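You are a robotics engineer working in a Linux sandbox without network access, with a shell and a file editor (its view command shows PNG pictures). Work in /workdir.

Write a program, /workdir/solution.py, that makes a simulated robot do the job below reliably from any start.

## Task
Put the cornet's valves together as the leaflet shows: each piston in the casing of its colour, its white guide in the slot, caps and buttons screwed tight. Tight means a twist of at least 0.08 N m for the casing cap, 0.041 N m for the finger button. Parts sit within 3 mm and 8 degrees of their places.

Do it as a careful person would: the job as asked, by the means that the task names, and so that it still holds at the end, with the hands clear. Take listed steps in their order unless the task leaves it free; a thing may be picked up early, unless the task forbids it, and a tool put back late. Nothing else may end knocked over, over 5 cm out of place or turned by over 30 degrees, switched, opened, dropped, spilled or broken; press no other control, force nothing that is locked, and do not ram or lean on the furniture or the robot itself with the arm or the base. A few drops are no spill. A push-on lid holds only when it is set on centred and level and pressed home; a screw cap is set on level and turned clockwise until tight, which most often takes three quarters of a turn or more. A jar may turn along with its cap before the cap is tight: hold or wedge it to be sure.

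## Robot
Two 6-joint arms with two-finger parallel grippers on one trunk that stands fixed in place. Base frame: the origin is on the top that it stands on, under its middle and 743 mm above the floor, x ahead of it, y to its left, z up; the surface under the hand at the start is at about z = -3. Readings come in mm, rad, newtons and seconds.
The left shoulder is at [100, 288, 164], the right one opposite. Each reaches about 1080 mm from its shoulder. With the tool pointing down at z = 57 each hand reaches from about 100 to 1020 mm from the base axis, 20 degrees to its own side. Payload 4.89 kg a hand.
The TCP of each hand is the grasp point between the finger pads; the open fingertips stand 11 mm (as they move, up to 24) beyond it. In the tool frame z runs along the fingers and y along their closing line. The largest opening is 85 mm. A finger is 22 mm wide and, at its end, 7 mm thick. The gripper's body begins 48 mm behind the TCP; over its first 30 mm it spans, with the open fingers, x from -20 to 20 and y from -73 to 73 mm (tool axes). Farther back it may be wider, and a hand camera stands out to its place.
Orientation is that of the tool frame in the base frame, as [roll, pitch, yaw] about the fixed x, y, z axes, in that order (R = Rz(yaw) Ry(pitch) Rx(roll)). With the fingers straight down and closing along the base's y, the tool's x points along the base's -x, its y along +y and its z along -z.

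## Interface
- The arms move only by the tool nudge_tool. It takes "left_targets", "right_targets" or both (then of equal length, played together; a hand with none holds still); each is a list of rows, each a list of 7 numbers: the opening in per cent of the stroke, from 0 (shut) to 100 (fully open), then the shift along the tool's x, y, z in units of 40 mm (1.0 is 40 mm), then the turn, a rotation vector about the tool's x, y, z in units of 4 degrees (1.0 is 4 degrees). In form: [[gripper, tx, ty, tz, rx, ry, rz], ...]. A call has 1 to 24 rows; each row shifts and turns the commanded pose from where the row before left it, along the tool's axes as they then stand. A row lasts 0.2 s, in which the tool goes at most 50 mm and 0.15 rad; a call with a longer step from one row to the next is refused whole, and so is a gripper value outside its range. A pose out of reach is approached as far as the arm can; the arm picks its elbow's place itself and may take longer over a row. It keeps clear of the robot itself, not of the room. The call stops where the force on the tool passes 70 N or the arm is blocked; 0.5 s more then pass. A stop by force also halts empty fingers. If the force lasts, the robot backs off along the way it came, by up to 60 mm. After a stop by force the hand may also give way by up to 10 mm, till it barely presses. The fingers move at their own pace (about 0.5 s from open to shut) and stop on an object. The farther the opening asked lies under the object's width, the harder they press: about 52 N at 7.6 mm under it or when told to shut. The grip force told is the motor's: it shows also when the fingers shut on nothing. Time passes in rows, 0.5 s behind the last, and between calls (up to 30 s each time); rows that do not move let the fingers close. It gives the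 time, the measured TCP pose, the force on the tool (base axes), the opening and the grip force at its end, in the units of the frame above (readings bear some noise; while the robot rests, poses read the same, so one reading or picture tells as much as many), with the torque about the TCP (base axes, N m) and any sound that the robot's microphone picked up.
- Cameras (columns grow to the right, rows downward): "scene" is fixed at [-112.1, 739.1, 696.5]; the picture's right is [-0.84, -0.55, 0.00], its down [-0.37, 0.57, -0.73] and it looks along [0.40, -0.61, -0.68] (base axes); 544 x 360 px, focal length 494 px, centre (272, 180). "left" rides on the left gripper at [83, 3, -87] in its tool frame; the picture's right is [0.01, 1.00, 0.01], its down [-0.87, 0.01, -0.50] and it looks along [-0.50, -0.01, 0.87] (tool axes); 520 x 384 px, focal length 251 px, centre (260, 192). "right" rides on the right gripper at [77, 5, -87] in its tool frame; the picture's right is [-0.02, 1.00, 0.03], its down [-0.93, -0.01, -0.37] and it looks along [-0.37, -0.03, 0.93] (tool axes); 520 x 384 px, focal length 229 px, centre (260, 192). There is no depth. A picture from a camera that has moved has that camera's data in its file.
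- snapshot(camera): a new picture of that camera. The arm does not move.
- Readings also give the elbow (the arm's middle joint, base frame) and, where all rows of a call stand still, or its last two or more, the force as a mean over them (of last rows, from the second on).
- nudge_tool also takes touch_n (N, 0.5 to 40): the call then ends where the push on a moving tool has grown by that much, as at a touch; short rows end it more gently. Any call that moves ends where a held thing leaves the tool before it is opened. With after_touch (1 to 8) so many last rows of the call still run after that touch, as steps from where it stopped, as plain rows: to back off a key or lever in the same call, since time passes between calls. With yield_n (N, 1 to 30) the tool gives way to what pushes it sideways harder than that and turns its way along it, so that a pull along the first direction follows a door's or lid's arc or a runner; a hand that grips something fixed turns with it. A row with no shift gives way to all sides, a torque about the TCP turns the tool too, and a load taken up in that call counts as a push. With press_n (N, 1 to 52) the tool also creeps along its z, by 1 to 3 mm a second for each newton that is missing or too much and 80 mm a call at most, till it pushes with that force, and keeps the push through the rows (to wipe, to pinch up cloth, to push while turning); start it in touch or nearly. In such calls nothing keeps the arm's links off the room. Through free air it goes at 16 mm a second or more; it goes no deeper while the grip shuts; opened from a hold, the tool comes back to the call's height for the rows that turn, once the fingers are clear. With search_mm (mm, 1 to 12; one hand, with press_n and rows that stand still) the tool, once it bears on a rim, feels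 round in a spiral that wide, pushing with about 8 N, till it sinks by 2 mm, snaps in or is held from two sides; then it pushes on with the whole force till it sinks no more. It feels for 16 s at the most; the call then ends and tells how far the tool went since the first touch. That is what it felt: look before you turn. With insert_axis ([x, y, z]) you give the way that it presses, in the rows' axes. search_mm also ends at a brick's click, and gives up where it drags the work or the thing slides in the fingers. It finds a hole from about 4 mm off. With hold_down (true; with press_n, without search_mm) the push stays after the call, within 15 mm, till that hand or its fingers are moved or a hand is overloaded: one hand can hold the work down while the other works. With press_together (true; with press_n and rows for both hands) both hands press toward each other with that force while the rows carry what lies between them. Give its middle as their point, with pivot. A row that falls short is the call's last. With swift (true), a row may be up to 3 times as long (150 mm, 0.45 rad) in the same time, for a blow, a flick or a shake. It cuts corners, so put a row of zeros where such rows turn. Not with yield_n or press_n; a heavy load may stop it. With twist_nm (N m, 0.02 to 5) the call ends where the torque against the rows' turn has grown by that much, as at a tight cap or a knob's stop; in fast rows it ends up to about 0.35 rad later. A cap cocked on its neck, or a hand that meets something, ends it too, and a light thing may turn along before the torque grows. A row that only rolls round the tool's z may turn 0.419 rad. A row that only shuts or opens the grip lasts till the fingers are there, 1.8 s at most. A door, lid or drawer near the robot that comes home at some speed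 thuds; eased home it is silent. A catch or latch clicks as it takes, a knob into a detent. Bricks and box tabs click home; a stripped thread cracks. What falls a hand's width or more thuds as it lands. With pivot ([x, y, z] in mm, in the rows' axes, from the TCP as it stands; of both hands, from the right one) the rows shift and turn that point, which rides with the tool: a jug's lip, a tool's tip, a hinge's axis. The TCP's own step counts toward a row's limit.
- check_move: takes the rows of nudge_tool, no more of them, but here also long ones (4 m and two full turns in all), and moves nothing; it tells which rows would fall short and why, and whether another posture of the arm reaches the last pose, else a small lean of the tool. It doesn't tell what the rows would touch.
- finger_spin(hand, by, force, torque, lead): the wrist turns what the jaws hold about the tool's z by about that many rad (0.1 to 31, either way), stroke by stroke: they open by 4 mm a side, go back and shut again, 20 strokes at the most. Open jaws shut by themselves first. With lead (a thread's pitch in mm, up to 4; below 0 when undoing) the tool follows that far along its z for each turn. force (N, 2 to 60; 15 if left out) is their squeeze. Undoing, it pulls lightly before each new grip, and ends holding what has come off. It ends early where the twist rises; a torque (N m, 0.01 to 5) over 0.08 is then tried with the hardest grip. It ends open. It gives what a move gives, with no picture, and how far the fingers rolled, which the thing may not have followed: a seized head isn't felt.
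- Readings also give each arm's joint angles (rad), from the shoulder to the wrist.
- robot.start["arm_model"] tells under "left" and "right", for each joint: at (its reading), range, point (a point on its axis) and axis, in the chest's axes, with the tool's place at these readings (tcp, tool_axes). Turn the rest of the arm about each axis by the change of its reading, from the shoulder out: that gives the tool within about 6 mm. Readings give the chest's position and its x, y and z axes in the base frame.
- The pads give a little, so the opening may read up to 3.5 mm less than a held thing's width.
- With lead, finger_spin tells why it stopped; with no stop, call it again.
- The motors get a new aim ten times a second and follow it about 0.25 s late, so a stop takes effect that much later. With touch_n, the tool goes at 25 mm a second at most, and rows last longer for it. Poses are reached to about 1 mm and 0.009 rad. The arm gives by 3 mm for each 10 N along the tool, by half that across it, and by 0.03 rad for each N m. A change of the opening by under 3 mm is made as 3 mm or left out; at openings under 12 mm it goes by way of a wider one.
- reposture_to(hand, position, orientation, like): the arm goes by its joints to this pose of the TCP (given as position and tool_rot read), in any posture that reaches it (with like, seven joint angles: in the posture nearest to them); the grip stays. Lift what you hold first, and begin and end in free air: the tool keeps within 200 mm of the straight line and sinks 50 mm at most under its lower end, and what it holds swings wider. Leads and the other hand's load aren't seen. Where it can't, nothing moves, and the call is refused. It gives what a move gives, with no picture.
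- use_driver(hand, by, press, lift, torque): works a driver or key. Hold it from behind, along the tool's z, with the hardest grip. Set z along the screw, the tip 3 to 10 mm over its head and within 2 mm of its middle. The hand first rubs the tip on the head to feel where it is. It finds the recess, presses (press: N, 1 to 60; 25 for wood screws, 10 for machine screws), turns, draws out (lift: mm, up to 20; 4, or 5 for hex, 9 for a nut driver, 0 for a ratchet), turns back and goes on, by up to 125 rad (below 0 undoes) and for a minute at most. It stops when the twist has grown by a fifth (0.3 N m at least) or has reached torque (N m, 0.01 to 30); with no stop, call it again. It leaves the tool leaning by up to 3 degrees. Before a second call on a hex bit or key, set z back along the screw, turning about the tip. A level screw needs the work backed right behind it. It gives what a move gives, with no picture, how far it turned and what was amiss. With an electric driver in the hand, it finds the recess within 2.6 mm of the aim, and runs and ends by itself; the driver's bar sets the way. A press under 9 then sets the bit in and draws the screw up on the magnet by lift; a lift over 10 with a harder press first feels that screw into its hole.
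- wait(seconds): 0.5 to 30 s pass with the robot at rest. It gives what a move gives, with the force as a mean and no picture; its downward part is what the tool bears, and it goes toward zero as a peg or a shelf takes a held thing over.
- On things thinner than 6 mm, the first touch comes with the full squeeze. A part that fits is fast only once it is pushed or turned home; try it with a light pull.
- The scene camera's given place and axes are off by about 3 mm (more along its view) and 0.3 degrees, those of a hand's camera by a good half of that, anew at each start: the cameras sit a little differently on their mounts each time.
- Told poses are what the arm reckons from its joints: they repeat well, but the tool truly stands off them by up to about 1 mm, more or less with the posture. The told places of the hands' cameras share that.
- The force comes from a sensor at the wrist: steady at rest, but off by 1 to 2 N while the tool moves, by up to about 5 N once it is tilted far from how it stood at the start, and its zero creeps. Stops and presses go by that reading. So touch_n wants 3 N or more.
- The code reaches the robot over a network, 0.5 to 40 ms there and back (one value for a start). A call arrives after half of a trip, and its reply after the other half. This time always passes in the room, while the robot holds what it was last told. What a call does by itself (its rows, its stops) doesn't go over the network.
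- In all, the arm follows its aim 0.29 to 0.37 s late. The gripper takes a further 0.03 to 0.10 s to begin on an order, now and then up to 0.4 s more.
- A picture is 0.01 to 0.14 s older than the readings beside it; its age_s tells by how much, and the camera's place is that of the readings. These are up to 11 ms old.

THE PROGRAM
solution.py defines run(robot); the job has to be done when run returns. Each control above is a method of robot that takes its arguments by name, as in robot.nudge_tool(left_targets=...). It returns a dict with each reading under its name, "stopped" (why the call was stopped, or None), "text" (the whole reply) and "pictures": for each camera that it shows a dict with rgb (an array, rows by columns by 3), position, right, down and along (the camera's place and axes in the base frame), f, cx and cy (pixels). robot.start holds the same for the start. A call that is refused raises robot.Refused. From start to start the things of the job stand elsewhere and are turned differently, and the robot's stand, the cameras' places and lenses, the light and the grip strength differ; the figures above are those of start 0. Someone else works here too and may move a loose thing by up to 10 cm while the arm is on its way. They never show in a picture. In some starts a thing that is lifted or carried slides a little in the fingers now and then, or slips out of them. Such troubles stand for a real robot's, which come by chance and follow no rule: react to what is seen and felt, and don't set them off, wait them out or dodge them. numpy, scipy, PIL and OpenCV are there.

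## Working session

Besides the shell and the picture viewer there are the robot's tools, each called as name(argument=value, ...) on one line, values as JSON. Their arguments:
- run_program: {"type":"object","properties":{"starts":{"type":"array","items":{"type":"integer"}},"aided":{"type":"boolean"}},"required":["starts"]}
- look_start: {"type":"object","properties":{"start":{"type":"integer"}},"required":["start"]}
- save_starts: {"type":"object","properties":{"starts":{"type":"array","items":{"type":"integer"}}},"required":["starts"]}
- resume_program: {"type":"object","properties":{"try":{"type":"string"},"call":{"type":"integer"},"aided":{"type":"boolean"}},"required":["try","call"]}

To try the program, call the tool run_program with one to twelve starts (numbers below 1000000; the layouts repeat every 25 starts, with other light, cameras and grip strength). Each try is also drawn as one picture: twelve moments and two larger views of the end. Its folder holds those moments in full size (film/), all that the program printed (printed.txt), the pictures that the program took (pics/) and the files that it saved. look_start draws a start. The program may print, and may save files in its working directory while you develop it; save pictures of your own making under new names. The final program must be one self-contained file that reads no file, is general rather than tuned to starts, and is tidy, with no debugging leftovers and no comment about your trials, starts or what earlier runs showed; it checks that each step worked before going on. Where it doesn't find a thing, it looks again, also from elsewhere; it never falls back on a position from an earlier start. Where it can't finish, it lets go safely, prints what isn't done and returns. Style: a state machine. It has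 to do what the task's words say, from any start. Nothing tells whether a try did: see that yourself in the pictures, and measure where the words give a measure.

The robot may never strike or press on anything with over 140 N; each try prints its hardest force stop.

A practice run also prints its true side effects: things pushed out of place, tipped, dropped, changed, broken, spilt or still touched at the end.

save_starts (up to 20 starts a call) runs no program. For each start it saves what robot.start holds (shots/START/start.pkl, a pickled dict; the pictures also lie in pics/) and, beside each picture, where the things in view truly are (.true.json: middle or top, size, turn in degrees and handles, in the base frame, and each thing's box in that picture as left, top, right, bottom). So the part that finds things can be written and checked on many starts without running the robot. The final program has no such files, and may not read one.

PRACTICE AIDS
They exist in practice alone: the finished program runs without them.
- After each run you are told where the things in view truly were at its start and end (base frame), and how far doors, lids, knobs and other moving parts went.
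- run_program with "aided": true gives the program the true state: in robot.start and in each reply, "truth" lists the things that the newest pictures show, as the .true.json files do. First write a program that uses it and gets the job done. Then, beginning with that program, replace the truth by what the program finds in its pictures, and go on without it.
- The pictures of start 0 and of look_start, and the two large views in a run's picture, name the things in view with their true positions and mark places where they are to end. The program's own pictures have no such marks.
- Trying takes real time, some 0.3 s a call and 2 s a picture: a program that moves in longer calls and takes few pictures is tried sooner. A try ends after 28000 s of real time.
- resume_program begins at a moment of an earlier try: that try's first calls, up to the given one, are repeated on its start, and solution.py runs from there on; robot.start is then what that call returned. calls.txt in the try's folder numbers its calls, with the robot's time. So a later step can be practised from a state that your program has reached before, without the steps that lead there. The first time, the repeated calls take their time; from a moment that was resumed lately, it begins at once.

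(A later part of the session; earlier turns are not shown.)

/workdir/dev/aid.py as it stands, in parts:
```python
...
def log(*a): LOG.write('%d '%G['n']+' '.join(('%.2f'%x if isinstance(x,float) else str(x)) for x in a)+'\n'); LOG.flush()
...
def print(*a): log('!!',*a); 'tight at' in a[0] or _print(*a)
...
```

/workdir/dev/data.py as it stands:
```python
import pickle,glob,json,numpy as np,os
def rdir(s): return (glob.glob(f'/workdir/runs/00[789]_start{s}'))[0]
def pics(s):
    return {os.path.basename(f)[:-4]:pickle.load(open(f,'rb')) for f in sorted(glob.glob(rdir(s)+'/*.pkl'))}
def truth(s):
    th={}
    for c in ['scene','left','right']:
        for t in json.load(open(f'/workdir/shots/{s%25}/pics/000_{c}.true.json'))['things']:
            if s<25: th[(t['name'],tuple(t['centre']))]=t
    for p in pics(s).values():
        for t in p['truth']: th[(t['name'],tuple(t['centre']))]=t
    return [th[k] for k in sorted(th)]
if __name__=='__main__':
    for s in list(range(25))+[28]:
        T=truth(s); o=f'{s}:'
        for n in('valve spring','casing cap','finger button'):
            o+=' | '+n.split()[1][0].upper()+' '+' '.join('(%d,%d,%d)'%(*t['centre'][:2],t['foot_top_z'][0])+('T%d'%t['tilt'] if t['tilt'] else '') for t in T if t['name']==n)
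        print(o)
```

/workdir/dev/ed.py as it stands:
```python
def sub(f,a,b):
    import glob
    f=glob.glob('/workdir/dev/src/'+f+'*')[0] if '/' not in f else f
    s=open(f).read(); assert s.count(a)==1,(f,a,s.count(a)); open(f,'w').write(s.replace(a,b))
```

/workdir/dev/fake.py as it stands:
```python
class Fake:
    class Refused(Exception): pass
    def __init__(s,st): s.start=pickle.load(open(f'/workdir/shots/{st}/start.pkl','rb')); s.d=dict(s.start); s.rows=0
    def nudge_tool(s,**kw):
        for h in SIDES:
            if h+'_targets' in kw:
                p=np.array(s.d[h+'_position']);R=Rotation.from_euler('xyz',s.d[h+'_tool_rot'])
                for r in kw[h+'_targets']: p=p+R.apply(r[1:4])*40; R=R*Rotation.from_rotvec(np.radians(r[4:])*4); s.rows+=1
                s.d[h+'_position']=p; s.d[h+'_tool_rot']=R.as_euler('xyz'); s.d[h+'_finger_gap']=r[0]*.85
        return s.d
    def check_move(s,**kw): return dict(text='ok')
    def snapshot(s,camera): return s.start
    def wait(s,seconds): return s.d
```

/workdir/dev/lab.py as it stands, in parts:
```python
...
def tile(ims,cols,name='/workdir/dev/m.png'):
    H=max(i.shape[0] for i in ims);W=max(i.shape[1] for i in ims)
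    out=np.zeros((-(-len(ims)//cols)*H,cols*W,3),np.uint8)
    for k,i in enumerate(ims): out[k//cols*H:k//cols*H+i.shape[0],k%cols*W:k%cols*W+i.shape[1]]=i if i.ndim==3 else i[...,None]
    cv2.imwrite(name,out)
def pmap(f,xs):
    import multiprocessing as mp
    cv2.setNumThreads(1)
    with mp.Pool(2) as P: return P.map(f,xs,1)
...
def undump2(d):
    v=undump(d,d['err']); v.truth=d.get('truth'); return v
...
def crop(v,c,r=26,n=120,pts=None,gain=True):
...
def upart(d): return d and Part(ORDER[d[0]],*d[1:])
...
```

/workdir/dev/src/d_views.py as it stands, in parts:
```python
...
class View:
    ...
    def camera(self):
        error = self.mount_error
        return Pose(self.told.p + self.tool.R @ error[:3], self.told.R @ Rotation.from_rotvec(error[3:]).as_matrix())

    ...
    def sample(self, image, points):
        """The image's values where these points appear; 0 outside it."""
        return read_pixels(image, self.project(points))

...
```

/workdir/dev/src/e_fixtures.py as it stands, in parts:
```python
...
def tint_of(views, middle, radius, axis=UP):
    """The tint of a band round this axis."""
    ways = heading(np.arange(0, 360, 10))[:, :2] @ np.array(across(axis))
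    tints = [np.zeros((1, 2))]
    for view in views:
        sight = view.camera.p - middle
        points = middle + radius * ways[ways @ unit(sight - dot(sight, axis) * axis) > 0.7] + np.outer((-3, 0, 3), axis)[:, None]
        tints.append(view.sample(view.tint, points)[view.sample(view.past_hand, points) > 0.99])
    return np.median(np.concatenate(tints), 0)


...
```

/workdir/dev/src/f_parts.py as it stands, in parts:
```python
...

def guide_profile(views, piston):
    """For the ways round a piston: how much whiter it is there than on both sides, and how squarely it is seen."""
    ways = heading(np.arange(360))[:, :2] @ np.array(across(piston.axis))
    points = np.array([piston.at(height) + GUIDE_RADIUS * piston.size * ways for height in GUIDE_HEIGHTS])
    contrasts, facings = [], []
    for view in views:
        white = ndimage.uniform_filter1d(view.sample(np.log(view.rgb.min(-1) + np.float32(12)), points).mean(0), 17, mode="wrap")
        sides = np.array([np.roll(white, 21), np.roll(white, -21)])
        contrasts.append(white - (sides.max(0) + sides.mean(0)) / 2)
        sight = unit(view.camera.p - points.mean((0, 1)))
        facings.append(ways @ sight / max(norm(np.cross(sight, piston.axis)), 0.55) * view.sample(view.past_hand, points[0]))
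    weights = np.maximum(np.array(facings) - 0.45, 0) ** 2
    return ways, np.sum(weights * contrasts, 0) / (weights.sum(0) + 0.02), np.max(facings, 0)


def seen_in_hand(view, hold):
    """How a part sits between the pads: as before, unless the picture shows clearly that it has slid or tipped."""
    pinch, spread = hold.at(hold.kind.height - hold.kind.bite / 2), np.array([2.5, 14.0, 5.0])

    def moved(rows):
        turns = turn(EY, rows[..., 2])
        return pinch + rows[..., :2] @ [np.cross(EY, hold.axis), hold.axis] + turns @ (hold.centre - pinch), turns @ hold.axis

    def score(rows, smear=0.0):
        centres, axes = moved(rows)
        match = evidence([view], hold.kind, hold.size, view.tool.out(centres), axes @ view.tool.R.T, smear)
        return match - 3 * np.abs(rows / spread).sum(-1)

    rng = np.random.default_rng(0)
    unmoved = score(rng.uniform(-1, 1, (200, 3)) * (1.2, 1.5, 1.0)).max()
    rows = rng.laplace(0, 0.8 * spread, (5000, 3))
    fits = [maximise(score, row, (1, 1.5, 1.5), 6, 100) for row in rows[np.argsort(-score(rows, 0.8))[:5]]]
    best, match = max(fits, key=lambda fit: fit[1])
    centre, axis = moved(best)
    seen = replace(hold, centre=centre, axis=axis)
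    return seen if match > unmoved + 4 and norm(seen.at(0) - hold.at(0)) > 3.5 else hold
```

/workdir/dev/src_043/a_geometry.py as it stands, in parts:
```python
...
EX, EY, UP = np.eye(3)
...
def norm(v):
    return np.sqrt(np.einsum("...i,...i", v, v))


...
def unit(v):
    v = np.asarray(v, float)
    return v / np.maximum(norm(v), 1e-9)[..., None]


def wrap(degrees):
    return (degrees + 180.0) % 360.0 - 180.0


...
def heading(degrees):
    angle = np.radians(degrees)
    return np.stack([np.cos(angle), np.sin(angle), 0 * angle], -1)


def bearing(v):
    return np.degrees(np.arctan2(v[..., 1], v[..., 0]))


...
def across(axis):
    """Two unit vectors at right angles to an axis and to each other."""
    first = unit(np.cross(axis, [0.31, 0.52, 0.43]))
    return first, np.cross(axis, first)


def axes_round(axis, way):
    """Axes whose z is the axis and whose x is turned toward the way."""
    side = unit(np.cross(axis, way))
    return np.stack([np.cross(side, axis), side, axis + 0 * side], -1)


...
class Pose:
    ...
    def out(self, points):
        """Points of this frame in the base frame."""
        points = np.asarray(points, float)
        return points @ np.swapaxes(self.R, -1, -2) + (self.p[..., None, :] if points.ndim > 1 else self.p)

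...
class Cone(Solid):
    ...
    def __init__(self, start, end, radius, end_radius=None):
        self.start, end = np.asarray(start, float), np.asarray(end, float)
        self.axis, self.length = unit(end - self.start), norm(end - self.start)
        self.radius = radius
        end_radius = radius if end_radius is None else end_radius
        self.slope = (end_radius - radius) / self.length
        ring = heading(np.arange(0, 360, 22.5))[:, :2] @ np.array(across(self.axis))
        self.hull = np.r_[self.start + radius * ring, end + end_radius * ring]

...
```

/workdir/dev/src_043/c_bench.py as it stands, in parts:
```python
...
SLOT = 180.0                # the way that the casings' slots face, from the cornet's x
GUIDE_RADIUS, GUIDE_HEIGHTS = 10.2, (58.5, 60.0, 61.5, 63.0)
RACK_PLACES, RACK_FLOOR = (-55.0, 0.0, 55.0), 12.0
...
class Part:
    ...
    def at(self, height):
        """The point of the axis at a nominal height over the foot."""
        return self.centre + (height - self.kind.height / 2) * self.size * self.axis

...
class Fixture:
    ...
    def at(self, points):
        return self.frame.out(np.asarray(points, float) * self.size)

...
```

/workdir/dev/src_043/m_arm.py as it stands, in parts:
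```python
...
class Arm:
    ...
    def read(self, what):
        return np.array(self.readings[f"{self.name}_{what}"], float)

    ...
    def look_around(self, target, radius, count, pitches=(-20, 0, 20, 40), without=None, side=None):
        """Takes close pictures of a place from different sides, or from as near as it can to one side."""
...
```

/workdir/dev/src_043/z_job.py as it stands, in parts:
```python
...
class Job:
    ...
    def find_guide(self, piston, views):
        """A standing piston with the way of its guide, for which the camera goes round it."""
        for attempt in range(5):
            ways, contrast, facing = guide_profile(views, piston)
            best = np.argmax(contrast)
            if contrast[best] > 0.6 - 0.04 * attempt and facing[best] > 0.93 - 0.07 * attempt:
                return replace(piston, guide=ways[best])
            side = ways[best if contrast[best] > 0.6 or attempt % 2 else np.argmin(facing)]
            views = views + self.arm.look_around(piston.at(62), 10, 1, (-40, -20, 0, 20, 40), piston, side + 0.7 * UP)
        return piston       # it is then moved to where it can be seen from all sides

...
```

```bash
cd /workdir && ls runs/*/guide*.pkl | wc -l && cat > dev/t_g2.py <<'E'
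exec(open('dev/lab.py').read())
def prof(views,piston,R=9.7,ring=4.2,pc=75,hide=-0.25,cap=1.0,core=0.9):
    ways = heading(np.arange(360))[:, :2] @ np.array(across(piston.axis))
    spots = piston.at(60.7) + R * piston.size * ways
    C,W=[],[]
    for view in views:
        sight=unit(view.camera.p-piston.at(60.7))
        circle=heading(np.arange(0,360,22.5))[:,:2]@np.array(across(sight))*piston.size
        white=np.log(view.rgb.min(-1)+np.float32(12))
        inner=view.sample(white,spots[:,None]+core*circle).mean(1); outer=np.percentile(view.sample(white,spots[:,None]+ring*circle),pc,1)
        C.append(np.clip(inner-outer,-0.3,cap))
        W.append(np.clip((ways@sight-hide)/0.5,0,1)*view.sample(view.past_hand,spots)*np.minimum(190/norm(view.camera.p-spots[0]),1)**2)
    C,W=np.array(C),np.array(W)
    return ways,(C*W).sum(0)/(W.sum(0)+0.5),W.sum(0)
def load(f):
    D=pickle.load(open(f,'rb')); V=[undump2(v) for v in D['views']]; p=upart(D['part'])
    T=[t for v in V for t in v.truth if 'piston' in t['name'] and norm(p.centre-t['centre'])<5]
    return (f,V,p,T[0]) if T else None
VAR={'base':{},'ring3.5':dict(ring=3.5),'ring5':dict(ring=5),'pc60':dict(pc=60),'pc90':dict(pc=90),'hide0':dict(hide=0),'hide-.5':dict(hide=-.5),'cap.6':dict(cap=.6),'cap2':dict(cap=2),'R10.3':dict(R=10.3),'R9.2':dict(R=9.2)}
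def one(f):
    d=load(f)
    if not d: return
    f,V,p,T=d; out={}
    for n,k in VAR.items():
        for m,VV in (('4',V[:4]),('all',V)):
            w,c,s=prof(VV,p,**k); e=wrap(bearing(w)-T['yaw']+90); near=abs(e)<15; i=np.argmax(np.where(near,c,-9))
            out[n,m]=(c[near].max(),c[abs(e)>28].max(),e[i],s[i])
    return f,out
if __name__=='__main__':
    R=[r for r in pmap(one,sorted(glob.glob('runs/04[1-9]*/guide*.pkl'))) if r]
    for k in R[0][1]:
        A=np.array([r[1][k] for r in R]); print(k,'true pct',np.percentile(A[:,0],(0,5,25,50)),'false',np.percentile(A[:,1],(50,90,100)),'wrong',(A[:,0]<A[:,1]).sum(),'err sd %.1f max %.0f'%(A[:,2].std(),abs(A[:,2]).max()))
    for f,o in R:
        a=o['base','all']
        if a[0]<a[1]+.2 or abs(a[2])>7: print(f,np.array(o['base','4']),np.array(a))
E
OMP_NUM_THREADS=1 python3 dev/t_g2.py
```

```text
183
('base', '4') true pct [0.04 0.23 0.49 0.6 ] false [0.06 0.17 0.57] wrong 1 err sd 5.7 max 15
('base', 'all') true pct [0.28 0.46 0.62 0.71] false [0.05 0.17 0.57] wrong 0 err sd 4.8 max 15
('ring3.5', '4') true pct [0.01 0.18 0.5  0.6 ] false [0.05 0.16 0.56] wrong 1 err sd 5.0 max 15
('ring3.5', 'all') true pct [0.16 0.43 0.59 0.71] false [0.04 0.14 0.56] wrong 0 err sd 4.2 max 15
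('ring5', '4') true pct [0.01 0.26 0.48 0.61] false [0.09 0.19 0.55] wrong 1 err sd 5.7 max 15
('ring5', 'all') true pct [0.3  0.45 0.62 0.71] false [0.07 0.2  0.55] wrong 0 err sd 5.1 max 15
('pc60', '4') true pct [0.11 0.25 0.56 0.66] false [0.18 0.33 0.67] wrong 4 err sd 6.0 max 15
('pc60', 'all') true pct [0.36 0.53 0.67 0.74] false [0.17 0.34 0.67] wrong 1 err sd 5.4 max 15
('pc90', '4') true pct [-0.04  0.16  0.41  0.53] false [-0.01  0.07  0.31] wrong 1 err sd 5.2 max 15
('pc90', 'all') true pct [0.12 0.28 0.49 0.6 ] false [-0.03  0.05  0.31] wrong 0 err sd 4.4 max 15
('hide0', '4') true pct [0.   0.09 0.44 0.62] false [0.06 0.21 0.45] wrong 9 err sd 6.8 max 15
('hide0', 'all') true pct [0.22 0.37 0.61 0.68] false [0.05 0.19 0.45] wrong 1 err sd 5.4 max 15
('hide-.5', '4') true pct [0.01 0.3  0.48 0.61] false [0.06 0.16 0.53] wrong 1 err sd 5.0 max 14
('hide-.5', 'all') true pct [0.19 0.45 0.59 0.69] false [0.05 0.15 0.53] wrong 0 err sd 4.4 max 14
('cap.6', '4') true pct [0.04 0.14 0.35 0.44] false [0.06 0.17 0.4 ] wrong 1 err sd 7.4 max 14
('cap.6', 'all') true pct [0.2  0.32 0.43 0.46] false [0.05 0.16 0.4 ] wrong 0 err sd 7.0 max 14
('cap2', '4') true pct [0.04 0.28 0.53 0.73] false [0.06 0.17 0.57] wrong 1 err sd 4.4 max 15
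('cap2', 'all') true pct [0.28 0.48 0.7  0.82] false [0.05 0.17 0.57] wrong 0 err sd 3.7 max 15
('R10.3', '4') true pct [-0.04  0.19  0.43  0.56] false [0.04 0.19 0.6 ] wrong 2 err sd 4.8 max 14
('R10.3', 'all') true pct [0.12 0.43 0.58 0.68] false [0.03 0.16 0.6 ] wrong 1 err sd 4.2 max 13
('R9.2', '4') true pct [0.01 0.23 0.49 0.63] false [0.07 0.19 0.42] wrong 3 err sd 6.1 max 15
('R9.2', 'all') true pct [0.3  0.44 0.61 0.71] false [0.06 0.18 0.42] wrong 0 err sd 5.2 max 15
runs/041_start25/guide0313.pkl [ 0.46  0.1  -9.8   0.56] [ 0.28  0.05 -7.8   1.5 ]
runs/041_start47/guide0347.pkl [ 0.45  0.04 10.2   1.43] [ 0.61 -0.    7.2   2.53]
runs/041_start56/guide0358.pkl [ 0.28  0.09 13.2   1.18] [ 0.54  0.05 12.2   2.18]
runs/042_start25/guide0273.pkl [  0.61   0.57 -14.8    1.25] [  0.61   0.57 -14.8    1.25]
runs/042_start57/guide0420.pkl [ 0.33  0.15 12.2   1.64] [0.62 0.03 7.2  4.57]
runs/042_start58/guide0353.pkl [0.54 0.31 8.2  1.65] [0.54 0.31 8.2  1.65]
runs/042_start64/guide0356.pkl [0.48 0.01 9.2  2.  ] [ 0.59 -0.05  7.2   3.  ]
runs/043_start65/guide0321.pkl [ 0.6   0.21 14.2   1.59] [ 0.6   0.21 14.2   1.59]
runs/043_start66/guide0252.pkl [ 0.79 -0.01 -7.8   2.25] [ 0.79 -0.01 -7.8   2.25]
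runs/043_start67/guide0276.pkl [ 0.79 -0.01 -5.8   1.84] [ 0.85 -0.02 -9.8   3.37]
runs/043_start69/guide0331.pkl [0.69 0.3  8.2  1.51] [0.85 0.31 8.2  5.51]
runs/043_start69/guide0462.pkl [0.54 0.11 9.2  1.77] [0.54 0.11 9.2  1.77]
```

```bash
cd /workdir && cat > dev/t_g3.py <<'E'
exec(open('dev/lab.py').read())
def prof(views,piston,R=(9.2,10.2),ring=4.2,pc=75,hide=-0.4,cap=2.0,wide=17,H=GUIDE_HEIGHTS,ramp=0.5,mix=0):
    ways = heading(np.arange(360))[:, :2] @ np.array(across(piston.axis))
    pts=np.array([piston.at(h)+r*piston.size*ways for h in H for r in R]); spots=pts.mean(0)
    C,W=[],[]
    for view in views:
        sight=unit(view.camera.p-piston.at(60.7))
        circle=heading(np.arange(0,360,22.5))[:,:2]@np.array(across(sight))*piston.size
        white=np.log(view.rgb.min(-1)+np.float32(12))
        inner=ndimage.uniform_filter1d(view.sample(white,pts).mean(0),wide,mode='wrap'); outer=np.percentile(view.sample(white,spots[:,None]+ring*circle),pc,1)
        C.append(np.clip(inner-outer,-0.3,cap))
        W.append(np.clip((ways@sight-hide)/ramp,0,1)*view.sample(view.past_hand,spots)*np.minimum(190/norm(view.camera.p-spots[0]),1)**2)
    C,W=np.array(C),np.array(W)
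    c=(C*W).sum(0)/(W.sum(0)+0.5)
    if mix: c=c+mix*guide_profile(views,piston)[1]*np.clip(c/.3,0,1)
    return ways,c,W.sum(0)
def load(f):
    D=pickle.load(open(f,'rb')); V=[undump2(v) for v in D['views']]; p=upart(D['part'])
    T=[t for v in V for t in v.truth if 'piston' in t['name'] and norm(p.centre-t['centre'])<5]
    return (f,V,p,T[0]) if T else None
VAR={'base':{},'R10.2':dict(R=(10.2,)),'R9.6':dict(R=(9.6,)),'ramp1':dict(ramp=1),'wide21':dict(wide=21),'ring3.5':dict(ring=3.5),'pc85':dict(pc=85),'mix.5':dict(mix=.5),'mix1':dict(mix=1)}
def one(f):
    d=load(f)
    if not d: return
    f,V,p,T=d; out={}
    for n,k in VAR.items():
        for m,VV in (('4',V[:4]),('all',V)):
            w,c,s=prof(VV,p,**k); e=wrap(bearing(w)-T['yaw']+90); near=abs(e)<20; i=np.argmax(np.where(near,c,-9))
            out[n,m]=(c[near].max(),c[abs(e)>32].max(),e[i],s[i],norm((p.centre-T['centre'])[:2]),(p.centre-T['centre'])[2],T['tilt'])
    w,c,s=guide_profile(V,p); i=np.argmax(np.where(near,c,-9)); out['old','all']=(c[near].max(),c[abs(e)>32].max(),e[i],s[i])
    return f,out
if __name__=='__main__':
    R=[r for r in pmap(one,sorted(glob.glob('runs/04[1-9]*/guide*.pkl'))) if r]
    for k in R[0][1]:
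        A=np.array([r[1][k] for r in R]); print(k,'true pct',np.percentile(A[:,0],(0,5,25,50)),'false',np.percentile(A[:,1],(50,90,100)),'wrong',(A[:,0]<A[:,1]).sum(),'err mean %.1f sd %.1f max %.0f'%(A[:,2].mean(),A[:,2].std(),abs(A[:,2]).max()))
    for f,o in R:
        a=o['base','all']
        if a[0]<a[1]+.2 or abs(a[2])>7: print(f,np.array(o['base','4'])[:4],np.array(a),np.array(o['old','all']))
E
OMP_NUM_THREADS=1 python3 dev/t_g3.py
```

```text
('base', '4') true pct [0.06 0.3  0.5  0.69] false [0.05 0.13 0.33] wrong 0 err mean 0.8 sd 4.0 max 18
('base', 'all') true pct [0.21 0.45 0.63 0.75] false [0.04 0.13 0.33] wrong 0 err mean 0.2 sd 3.1 max 18
('R10.2', '4') true pct [-0.    0.25  0.51  0.69] false [0.04 0.16 0.46] wrong 0 err mean 0.7 sd 3.7 max 20
('R10.2', 'all') true pct [0.16 0.43 0.64 0.78] false [0.03 0.16 0.46] wrong 0 err mean 0.7 sd 3.4 max 20
('R9.6', '4') true pct [0.04 0.31 0.55 0.73] false [0.06 0.16 0.33] wrong 1 err mean 0.4 sd 4.1 max 18
('R9.6', 'all') true pct [0.22 0.49 0.68 0.79] false [0.05 0.16 0.33] wrong 0 err mean 0.2 sd 3.1 max 18
('ramp1', '4') true pct [0.07 0.23 0.47 0.67] false [0.04 0.13 0.29] wrong 0 err mean 0.9 sd 4.2 max 18
('ramp1', 'all') true pct [0.22 0.44 0.62 0.74] false [0.03 0.14 0.29] wrong 0 err mean 0.4 sd 3.2 max 18
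('wide21', '4') true pct [0.05 0.22 0.47 0.65] false [0.05 0.13 0.34] wrong 0 err mean 0.6 sd 3.9 max 18
('wide21', 'all') true pct [0.2  0.43 0.6  0.7 ] false [0.04 0.12 0.34] wrong 0 err mean 0.2 sd 3.0 max 18
('ring3.5', '4') true pct [0.08 0.27 0.48 0.65] false [0.04 0.14 0.3 ] wrong 0 err mean 0.6 sd 4.2 max 19
('ring3.5', 'all') true pct [0.2  0.38 0.57 0.7 ] false [0.03 0.12 0.3 ] wrong 0 err mean 0.4 sd 3.4 max 19
('pc85', '4') true pct [-0.01  0.27  0.43  0.6 ] false [0.   0.1  0.27] wrong 1 err mean 0.9 sd 4.1 max 19
('pc85', 'all') true pct [0.09 0.32 0.54 0.67] false [-0.    0.08  0.27] wrong 0 err mean 0.4 sd 3.5 max 19
('mix.5', '4') true pct [0.08 0.3  0.66 1.1 ] false [0.05 0.14 0.36] wrong 0 err mean 0.8 sd 3.8 max 18
('mix.5', 'all') true pct [0.2  0.66 1.07 1.27] false [0.04 0.14 0.39] wrong 0 err mean 0.5 sd 3.2 max 18
('mix1', '4') true pct [0.08 0.3  0.76 1.55] false [0.05 0.16 0.38] wrong 0 err mean 0.9 sd 3.9 max 18
('mix1', 'all') true pct [0.17 0.88 1.5  1.81] false [0.04 0.16 0.6 ] wrong 0 err mean 0.4 sd 3.4 max 18
('old', 'all') true pct [0.   0.27 0.92 1.07] false [0.16 0.5  0.98] wrong 7 err mean 1.5 sd 4.9 max 20
runs/042_start25/guide0273.pkl [  0.7    0.33 -17.8    1.51] [  0.7    0.33 -17.8    1.51   1.2   -0.92   0.  ] [ 0.03  0.71 19.2   0.5 ]
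runs/043_start65/guide0321.pkl [0.63 0.14 8.2  2.38] [ 0.63  0.14  8.2   2.38  0.94 -0.45  0.  ] [ 0.    0.58 14.2   0.28]
runs/043_start67/guide0399.pkl [0.08 0.06 9.2  2.19] [ 0.21  0.04 -0.8   3.48  1.45  0.82  1.  ] [ 1.06  0.19 -3.8   1.  ]
```

```bash
cd /workdir && cat > dev/t_g4.py <<'E'
exec(open('dev/t_g3.py').read().split("VAR=")[0])
ims=[]
for f in sys.argv[1:]:
    f,V,p,T=load(f); g=heading(T['yaw']-90)
    w,c,s=prof(V,p); i=c.argmax()
    row=[crop(v,p.at(61),22,200,np.array([p.at(60.7)+9.7*p.size*g,p.at(94)])) for v in V[:7]]
    for im,v in zip(row,V): cv2.putText(im,'%.2f d%.0f'%(g@unit(v.camera.p-p.at(61)),norm(v.camera.p-p.at(61))),(3,14),0,.45,(0,255,255))
    ims+=row+[np.zeros_like(row[0])]*(7-len(row))
tile(ims,7)
E
OMP_NUM_THREADS=1 python3 dev/t_g4.py runs/042_start25/guide0273.pkl runs/043_start67/guide0399.pkl runs/043_start65/guide0321.pkl
```

```text
(no output)
```

View /workdir/dev/m.png

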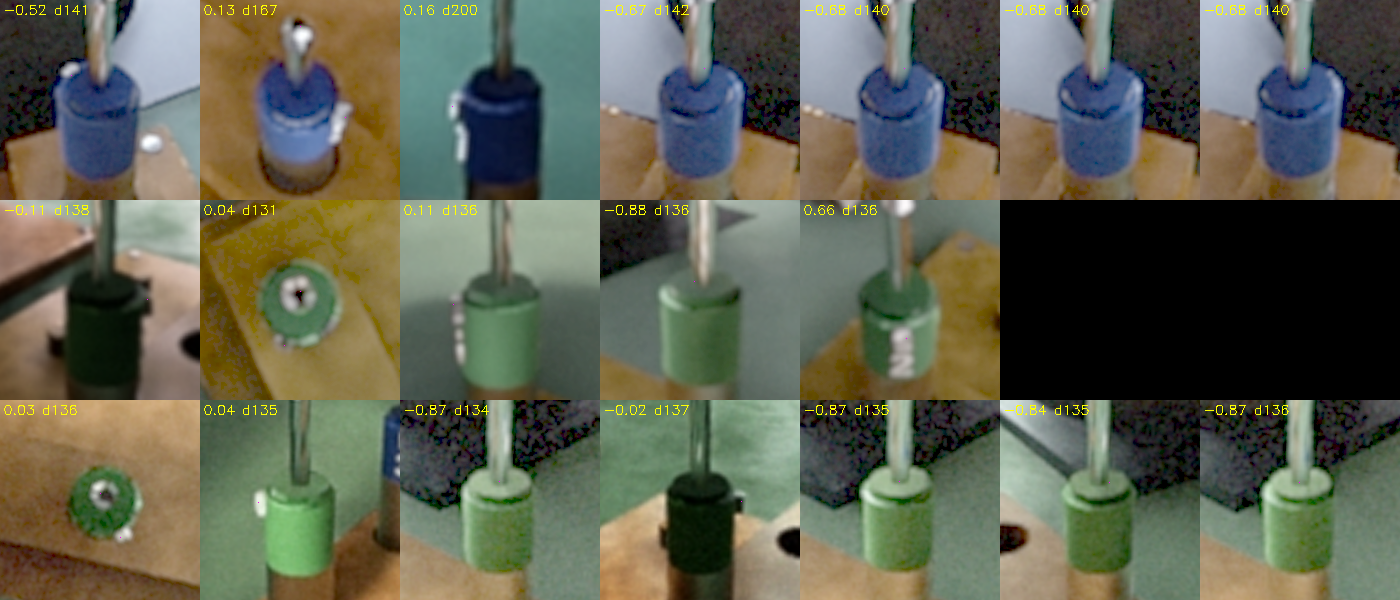

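```bash
cd /workdir && python3 - <<'E'
s=open('dev/t_g3.py').read()
s=s.replace("mix=0):","mix=0,lo=-.3,d=.5):").replace("inner-outer,-0.3,cap","inner-outer,lo,cap").replace("W.sum(0)+0.5","W.sum(0)+d")
s=s.replace(s[s.index("VAR="):s.index("def one")],"VAR={'base':dict(lo=0,ramp=1),'lo-.1':dict(lo=-.1,ramp=1),'lo0r.5':dict(lo=0),'r1.4':dict(lo=-.1,ramp=1.4,d=.3),'H':dict(lo=-.1,ramp=1,H=(59.5,61,62.5,64)),'R9.6':dict(lo=-.1,ramp=1,R=(9.6,))}\n")
open('dev/t_g3.py','w').write(s)
E
OMP_NUM_THREADS=1 python3 dev/t_g3.py
```

```text
('base', '4') true pct [0.1  0.29 0.51 0.67] false [0.1  0.17 0.29] wrong 1 err mean 0.6 sd 4.0 max 18
('base', 'all') true pct [0.26 0.44 0.63 0.75] false [0.09 0.18 0.29] wrong 0 err mean 0.3 sd 3.0 max 18
('lo-.1', '4') true pct [0.09 0.27 0.49 0.67] false [0.06 0.14 0.29] wrong 1 err mean 0.8 sd 4.1 max 18
('lo-.1', 'all') true pct [0.24 0.44 0.62 0.75] false [0.05 0.15 0.29] wrong 0 err mean 0.4 sd 3.1 max 18
('lo0r.5', '4') true pct [0.13 0.32 0.52 0.69] false [0.1  0.19 0.33] wrong 1 err mean 0.4 sd 3.9 max 18
('lo0r.5', 'all') true pct [0.29 0.47 0.65 0.76] false [0.09 0.19 0.33] wrong 0 err mean 0.1 sd 3.1 max 18
('r1.4', '4') true pct [0.1  0.29 0.51 0.7 ] false [0.06 0.15 0.31] wrong 0 err mean 0.8 sd 4.1 max 18
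('r1.4', 'all') true pct [0.25 0.45 0.66 0.8 ] false [0.05 0.15 0.31] wrong 0 err mean 0.4 sd 3.0 max 18
('H', '4') true pct [0.08 0.22 0.48 0.6 ] false [0.08 0.18 0.33] wrong 1 err mean 0.8 sd 4.6 max 20
('H', 'all') true pct [0.24 0.37 0.57 0.68] false [0.07 0.18 0.33] wrong 0 err mean 0.6 sd 3.6 max 20
('R9.6', '4') true pct [0.11 0.31 0.52 0.7 ] false [0.08 0.16 0.29] wrong 0 err mean 0.5 sd 4.1 max 18
('R9.6', 'all') true pct [0.28 0.47 0.66 0.78] false [0.07 0.17 0.29] wrong 0 err mean 0.4 sd 3.1 max 18
('old', 'all') true pct [0.   0.27 0.92 1.07] false [0.16 0.5  0.98] wrong 7 err mean 1.5 sd 4.9 max 20
runs/041_start25/guide0313.pkl [ 0.34  0.1  -6.8   0.62] [ 0.26  0.14 -4.8   1.41  0.27 -0.42  0.  ] [ 0.58  0.63 14.2   0.84]
runs/042_start25/guide0273.pkl [  0.63   0.29 -17.8    0.88] [  0.63   0.29 -17.8    0.88   1.2   -0.92   0.  ] [ 0.03  0.71 19.2   0.5 ]
runs/043_start65/guide0321.pkl [0.59 0.12 8.2  1.25] [ 0.59  0.12  8.2   1.25  0.94 -0.45  0.  ] [ 0.    0.58 14.2   0.28]
```

```bash
cd /workdir/dev && PYTHONPATH=. python3 - <<'E'
from ed import sub
s=open('src/f_parts.py').read()
a=s.index('def guide_profile'); b=s.index('def seen_in_hand')
s=s[:a]+'''def guide_profile(views, piston):
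    """For the ways round a piston: how much whiter than its surroundings a guide there looks, and how squarely it is seen."""
    ways = circle(piston.axis, 360)
    points = np.array([piston.at(height) + GUIDE_RADIUS * piston.size * ways for height in GUIDE_HEIGHTS])
    contrasts, weights, facings = [], [], []
    for view in views:
        white, sight = np.log(view.rgb.min(-1) + np.float32(12)), view.camera.p - points.mean((0, 1))
        guide = ndimage.uniform_filter1d(view.sample(white, points).mean(0), 17, mode="wrap")
        around = view.sample(white, points.mean(0)[:, None] + 4.2 * piston.size * circle(unit(sight), 16))
        contrasts.append(np.maximum(guide - np.percentile(around, 75, 1), -0.1))
        shown = view.sample(view.past_hand, points[0])
        weights.append(shown * np.clip(ways @ unit(sight) + 0.4, 0, 1) * min(190 / norm(sight), 1) ** 2)
        facings.append(shown * (ways @ sight) / max(norm(np.cross(sight, piston.axis)), 0.55 * norm(sight)))
    return ways, np.sum(np.multiply(weights, contrasts), 0) / (np.sum(weights, 0) + 0.5), np.max(facings, 0)


'''+s[b:]
open('src/f_parts.py','w').write(s)
sub('c_','GUIDE_RADIUS, GUIDE_HEIGHTS = 10.2,','GUIDE_RADIUS, GUIDE_HEIGHTS = 9.6,')
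sub('a_','''def axes_round(''','''def circle(axis, count):
    """That many unit vectors round an axis."""
    return heading(np.arange(count) * 360 / count)[:, :2] @ np.array(across(axis))


def axes_round(''')
sub('a_','ring = heading(np.arange(0, 360, 22.5))[:, :2] @ np.array(across(self.axis))','ring = circle(self.axis, 16)')
sub('e_','''    ways = heading(np.arange(0, 360, 10))[:, :2] @ np.array(across(axis))
    tints = [np.zeros((1, 2))]''','''    ways, tints = circle(axis, 36), [np.zeros((1, 2))]''')
sub('z_','''            if contrast[best] > 0.6 - 0.04 * attempt and facing[best] > 0.93 - 0.07 * attempt:
                return replace(piston, guide=ways[best])
            side = ways[best if contrast[best] > 0.6 or attempt % 2 else np.argmin(facing)]
            views = views + self.arm.look_around(piston.at(62), 10, 1, (-40, -20, 0, 20, 40), piston, side + 0.7 * UP)''',
'''            if contrast[best] > 0.4 - 0.04 * attempt and facing[best] > 0.9 - 0.3 * attempt:
                return replace(piston, guide=ways[best])
            side = ways[best if contrast[best] > 0.22 else np.argmin(facing)] + (0.7 + 0.2 * attempt) * UP
            views = views + self.arm.look_around(piston.at(62), 10, 1, (-40, -20, 0, 20, 40), piston, side)''')
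E
cd ..; for s in 65 67; do echo == $s; grep -v "^[0-9]*   views\|tw " runs/043_start$s/log.txt | cut -c1-170 | awk '$1>400' | head -120; done
```

```text
== 65
   cap[ 387.7 -173.2   -5.6] T1 s75; cap[438.7 -74.2  -5. ] T0 s62; cap[ 144.6 -120.4   -5.6] T1 s58; button[ 172.2 -285.7   -3.8] T0 s53; button[ 352.7 -271.     5. ] T0
417 CHOOSE piston green piston[459.7 131.8  -1.7] T90 s16
417 SEARCH left t728 cpu88 mem467
436 CHOOSE piston green piston[460.1 132.7  -0.9] T89 s34
436 EXAMINE left t774 cpu105 mem467
453 PICK left t815 cpu109 mem467
458 STOP stopped in row 3 (left hand): the held thing left the tool; the commanded pose is now the measured one
458   close False 0.00 4.25 61.7 [-1.7 -0.6  2.6]
460 !! Setback: the piston is not where it was seen.
460 RECOVER left t838 cpu114 mem467
461 CHOOSE piston green piston[459.8 131.7  -2.4] T90 s9
461 SEARCH left t842 cpu114 mem467
480 CHOOSE piston green piston[459.8 131.7  -2.4] T90 s9
480 SEARCH left t874 cpu132 mem467
497 CHOOSE piston green piston[459.8 131.7  -2.4] T90 s9
497 SEARCH left t915 cpu150 mem467
497 CHOOSE piston green piston[459.8 131.7  -2.4] T90 s9
497 SEARCH left t915 cpu150 mem467
518 CHOOSE piston green piston[459.8 131.7  -2.4] T90 s9
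518 EXAMINE left t962 cpu166 mem467
538 CHOOSE piston green piston[476.6 130.1  -1.7] T88 s7
538 SEARCH left t1014 cpu186 mem467
557 CHOOSE piston green piston[476.6 130.1  -1.7] T88 s7
557 EXAMINE left t1065 cpu203 mem467
575 PICK left t1108 cpu209 mem467
575 !! Setback: no hand gets at the piston.
575 RECOVER left t1108 cpu217 mem467
575 CHOOSE piston green piston[476.3 130.3  -1.7] T90 s9
575 EXAMINE left t1108 cpu217 mem467
592 PICK left t1142 cpu221 mem467
592 !! Setback: no hand gets at the piston.
592 RECOVER left t1142 cpu229 mem467
592 CHOOSE piston green piston[476.9 130.2  -2.2] T90 s9
592 EXAMINE left t1142 cpu229 mem467
608 PICK left t1174 cpu233 mem467
608 !! Setback: no hand gets at the piston.
608 RECOVER left t1174 cpu242 mem467
608 CHOOSE piston green piston[476.8 130.2  -2.3] T90 s9
608 EXAMINE left t1174 cpu242 mem467
624 PICK left t1203 cpu247 mem467
624 !! Setback: no hand gets at the piston.
624 RECOVER left t1203 cpu256 mem467
624 CHOOSE piston green piston[476.9 130.1  -2.4] T90 s9
624 EXAMINE left t1203 cpu256 mem467
640 PICK left t1234 cpu260 mem467
640 !! Setback: no hand gets at the piston.
640 RECOVER left t1234 cpu267 mem467
640 CHOOSE piston green piston[476.8 130.2  -2.3] T90 s9
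640 EXAMINE left t1234 cpu267 mem467
656 PICK left t1261 cpu271 mem467
656 !! Setback: no hand gets at the piston.
656 RECOVER left t1261 cpu278 mem467
656 CHOOSE piston green piston[477.2 129.9  -2.5] T90 s9
656 EXAMINE left t1261 cpu278 mem467
673 PICK left t1294 cpu282 mem467
673 !! Setback: no hand gets at the piston.
673 RECOVER left t1294 cpu289 mem467
673 CHOOSE piston green piston[476.9 130.   -2.2] T90 s9
673 EXAMINE left t1294 cpu289 mem467
689 PICK left t1324 cpu293 mem467
689 !! Setback: no hand gets at the piston.
689 RECOVER left t1324 cpu299 mem467
689 CHOOSE piston green piston[477.  130.   -2.6] T90 s9
689 EXAMINE left t1324 cpu299 mem467
706 PICK left t1357 cpu304 mem467
706 !! Setback: no hand gets at the piston.
706 RECOVER left t1357 cpu311 mem467
706 CHOOSE piston green piston[476.9 130.4  -2.1] T90 s9
706 EXAMINE left t1357 cpu311 mem467
723 PICK left t1393 cpu315 mem467
723 !! Setback: no hand gets at the piston.
723 RECOVER left t1393 cpu322 mem467
723 CHOOSE piston green piston[476.6 130.4  -2. ] T90 s9
723 EXAMINE left t1393 cpu322 mem467
739 PICK left t1425 cpu326 mem467
739 !! Setback: no hand gets at the piston.
739 RECOVER left t1425 cpu334 mem467
739 CHOOSE piston green piston[476.6 130.1  -2.1] T90 s9
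739 EXAMINE left t1425 cpu334 mem467
755 PICK left t1456 cpu338 mem467
755 !! Setback: no hand gets at the piston.
755 FINISH left t1456 cpu345 mem467
755 RECOVER left t1456 cpu345 mem467
755 RECOVER left t1456 cpu345 mem467
755 RECOVER left t1456 cpu345 mem467
757 !! Not done: the red valve's cap, the red valve's button, the blue valve's cap, the blue valve's button, the green valve's piston, the green valve's cap, the green va
== 67
   cap[ 383.5 -310.1   13.5] T2 s61; cap[148.  -78.5   6.1] T4 s58; cap[  76.6 -233.7    5.7] T2 s55; button[124.8 -98.9   7.5] T3 s43; button[ 391.7 -365.2   15.7] T0 s4
405   close True 4.70 4.93 72.4 [0.1 0.4 0.9]
406 CARRY left t742 cpu101 mem480
410   hand piston[-0.3  0.  45.3] T179 s24 green g44 -> [0. 0. 0.] 0.00 miss [0.1 0.6 0.2] | true green piston [-0.7  0.2 -0.5] T0 Y-80.0
410 INSERT left t747 cpu101 mem480
416     press -10.00 20.00 -> -14.3 0.00 [-1.2 -0.5  9.7]
416   sinks True to -10.00 at -14.3 [0. 0.] 0.00 [-1.2 -0.5  9.7]
417     slide -19.6 0.00 [-1.9  1.1 10.1] [-0.4  0.2  0. ]
418     slide -50.3 0.00 [-0.1  1.   9.8] [-0.4  0.4  0. ]
419     press -66.50 19.80 -> -66.2* 0.00 [-0.4 -0.4  2. ]
419 RELEASE left t771 cpu101 mem480
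421 CHECK left t774 cpu101 mem480
425    proud -0.42 True [0.7 0.  0.4] 0.00
426 CHOOSE piston red piston[-13.2 194.6   8.2] T90 s35
426 EXAMINE left t782 cpu101 mem480
445 PICK left t813 cpu105 mem480
453   close True 4.70 4.88 72.5 [0.7 1.  1.7]
454 CARRY right t847 cpu113 mem480
454 SET_DOWN right t847 cpu113 mem480
458   hand piston[-33.    0.   34.5] T109 s50 -> [0. 0. 0.] 0.00 miss [0.8 0.9 1.1] | true red piston [ 0.9  0.  -1.6] T89 Y176.0
461 CHOOSE piston red piston[400.  -80.    9.6] T89 s50
461 EXAMINE right t863 cpu114 mem480
479 PICK right t890 cpu119 mem480
485   close True 4.70 4.88 72.7 [-1.9  3.2  5.6]
486 CARRY right t921 cpu130 mem480
486 SET_DOWN right t921 cpu130 mem480
491   hand piston[10.2  0.  49. ] T150 s76 -> [0. 0. 0.] 0.00 miss [ 0.1 -0.6  0.3] | true red piston [-1.2 -0.5 -0.8] T0 Y-115.0
492 STOP stopped in row 5 (right hand): the held thing left the tool; the commanded pose is now the measured one
492 !! Setback: the piston has left the fingers.
492 RECOVER right t931 cpu131 mem480
493 CHOOSE piston red piston[194.6 277.4  61.9] T0 s9 red g-142
493 SEARCH right t932 cpu131 mem480
511 CHOOSE piston red piston[ 365.6 -132.8    9.8] T89 s38
511 EXAMINE right t956 cpu141 mem480
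529 PICK right t994 cpu146 mem480
538 !! Setback: the piston is not where it was seen.
538 RECOVER right t1036 cpu158 mem480
539 STOP stopped in row 3 (right hand): the held thing left the tool; the commanded pose is now the measured one
539 CHOOSE piston red piston[194.6 277.4  61.9] T0 s9 red g-142
539 SEARCH right t1037 cpu158 mem480
560 CHOOSE piston red piston[ 365.2 -129.8    9.1] T90 s74
560 EXAMINE right t1077 cpu176 mem480
577 PICK right t1119 cpu181 mem480
583 !! Setback: the piston is not where it was seen.
583 RECOVER right t1145 cpu192 mem480
584 CHOOSE piston red piston[194.6 277.4  61.9] T0 s9 red g-142
584 SEARCH right t1148 cpu193 mem480
602 CHOOSE piston red piston[ 367.1 -128.4   10.4] T90 s41
602 EXAMINE right t1176 cpu207 mem480
620 PICK right t1216 cpu213 mem480
629 !! Setback: the piston is not where it was seen.
629 RECOVER right t1256 cpu224 mem480
630 STOP stopped in row 3 (right hand): the held thing left the tool; the commanded pose is now the measured one
630 CHOOSE piston red piston[194.6 277.4  61.9] T0 s9 red g-142
630 SEARCH right t1258 cpu224 mem480
648 CHOOSE piston red piston[ 365.9 -129.3    8.8] T90 s18
648 EXAMINE right t1281 cpu226 mem480
666 PICK right t1310 cpu231 mem480
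676 !! Setback: the piston is not where it was seen.
676 RECOVER left t1357 cpu245 mem480
677 CHOOSE piston red piston[194.6 277.4  61.9] T0 s9 red g-142
677 SEARCH left t1361 cpu245 mem480
699 CHOOSE piston red piston[ 365.8 -126.1    9.4] T90 s65
699 EXAMINE right t1404 cpu260 mem480
717 PICK right t1444 cpu265 mem480
725 !! Setback: the piston is not where it was seen.
725 RECOVER left t1479 cpu278 mem480
726 CHOOSE piston red piston[194.6 277.4  61.9] T0 s9 red g-142
726 EXAMINE left t1483 cpu278 mem480
732 DISAGREE left hand would fall short: row 14, 15, 16, 17, 18, 19, 20, 21, 22, 23, 24 (row 14: the arm would meet the robot's body; short by 0.0 mm and 0.105 rad; anoth
746 CHOOSE piston red piston[400.3 -77.7   9.3] T90 s9
746 EXAMINE right t1516 cpu296 mem480
766 CHOOSE piston red piston[ 362.7 -124.9    9.9] T90 s66
766 EXAMINE right t1564 cpu308 mem480
784 PICK right t1607 cpu314 mem480
784 !! Setback: no hand gets at the piston.
784 RECOVER right t1607 cpu330 mem480
784 CHOOSE piston red piston[ 363.  -125.7    9. ] T90 s9
784 EXAMINE right t1607 cpu330 mem480
802 PICK right t1656 cpu336 mem480
811 !! Setback: the piston is not where it was seen.
811 RECOVER right t1698 cpu348 mem480
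812 CHOOSE piston red piston[ 362.8 -124.7    9.2] T90 s9
812 EXAMINE right t1702 cpu348 mem480
831 PICK right t1734 cpu353 mem480
838 !! Setback: the piston is not where it was seen.
838 RECOVER right t1764 cpu365 mem480
839 STOP stopped in row 3 (right hand): the held thing left the tool; the commanded pose is now the measured one
839 CHOOSE piston red piston[ 361.3 -134.9    9.4] T90 s9
839 EXAMINE right t1765 cpu365 mem480
861 PICK right t1813 cpu370 mem480
870 !! Setback: the piston is not where it was seen.
870 RECOVER right t1854 cpu382 mem480
871 CHOOSE piston red piston[ 348.7 -134.2   10.9] T90 s9
871 EXAMINE right t1858 cpu382 mem480
891 PICK right t1893 cpu387 mem480
902 !! Setback: the piston is not where it was seen.
902 RECOVER right t1943 cpu398 mem480
903 CHOOSE piston red piston[ 347.5 -138.7    9.8] T90 s9
903 EXAMINE right t1947 cpu398 mem480
922 PICK right t1975 cpu402 mem480
930   close False 0.00 4.88 16.6 [-3.5  5.5 36.5]
932 !! Setback: the piston is not where it was seen.
932 RECOVER right t2021 cpu412 mem480
933 STOP stopped in row 4 (right hand): the held thing left the tool; the commanded pose is now the measured one
933 CHOOSE piston red piston[ 350.3 -138.7   10.1] T90 s9
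933 EXAMINE right t2022 cpu412 mem480
953 PICK right t2057 cpu416 mem480
964 STOP stopped in row 1 (left hand): the held thing left the tool; the commanded pose is now the measured one
964   close False 0.00 4.88 61.3 [ 0.2 -0.4  3.8]
966 !! Setback: the piston is not where it was seen.
966 FINISH left t2110 cpu429 mem480
966 RECOVER left t2110 cpu429 mem480
967 RECOVER left t2114 cpu429 mem480
967 RECOVER left t2114 cpu429 mem480
970 !! Not done: the red valve's piston, the red valve's cap, the red valve's button, the blue valve's cap, the blue valve's button, the green valve's cap, the green valv
```

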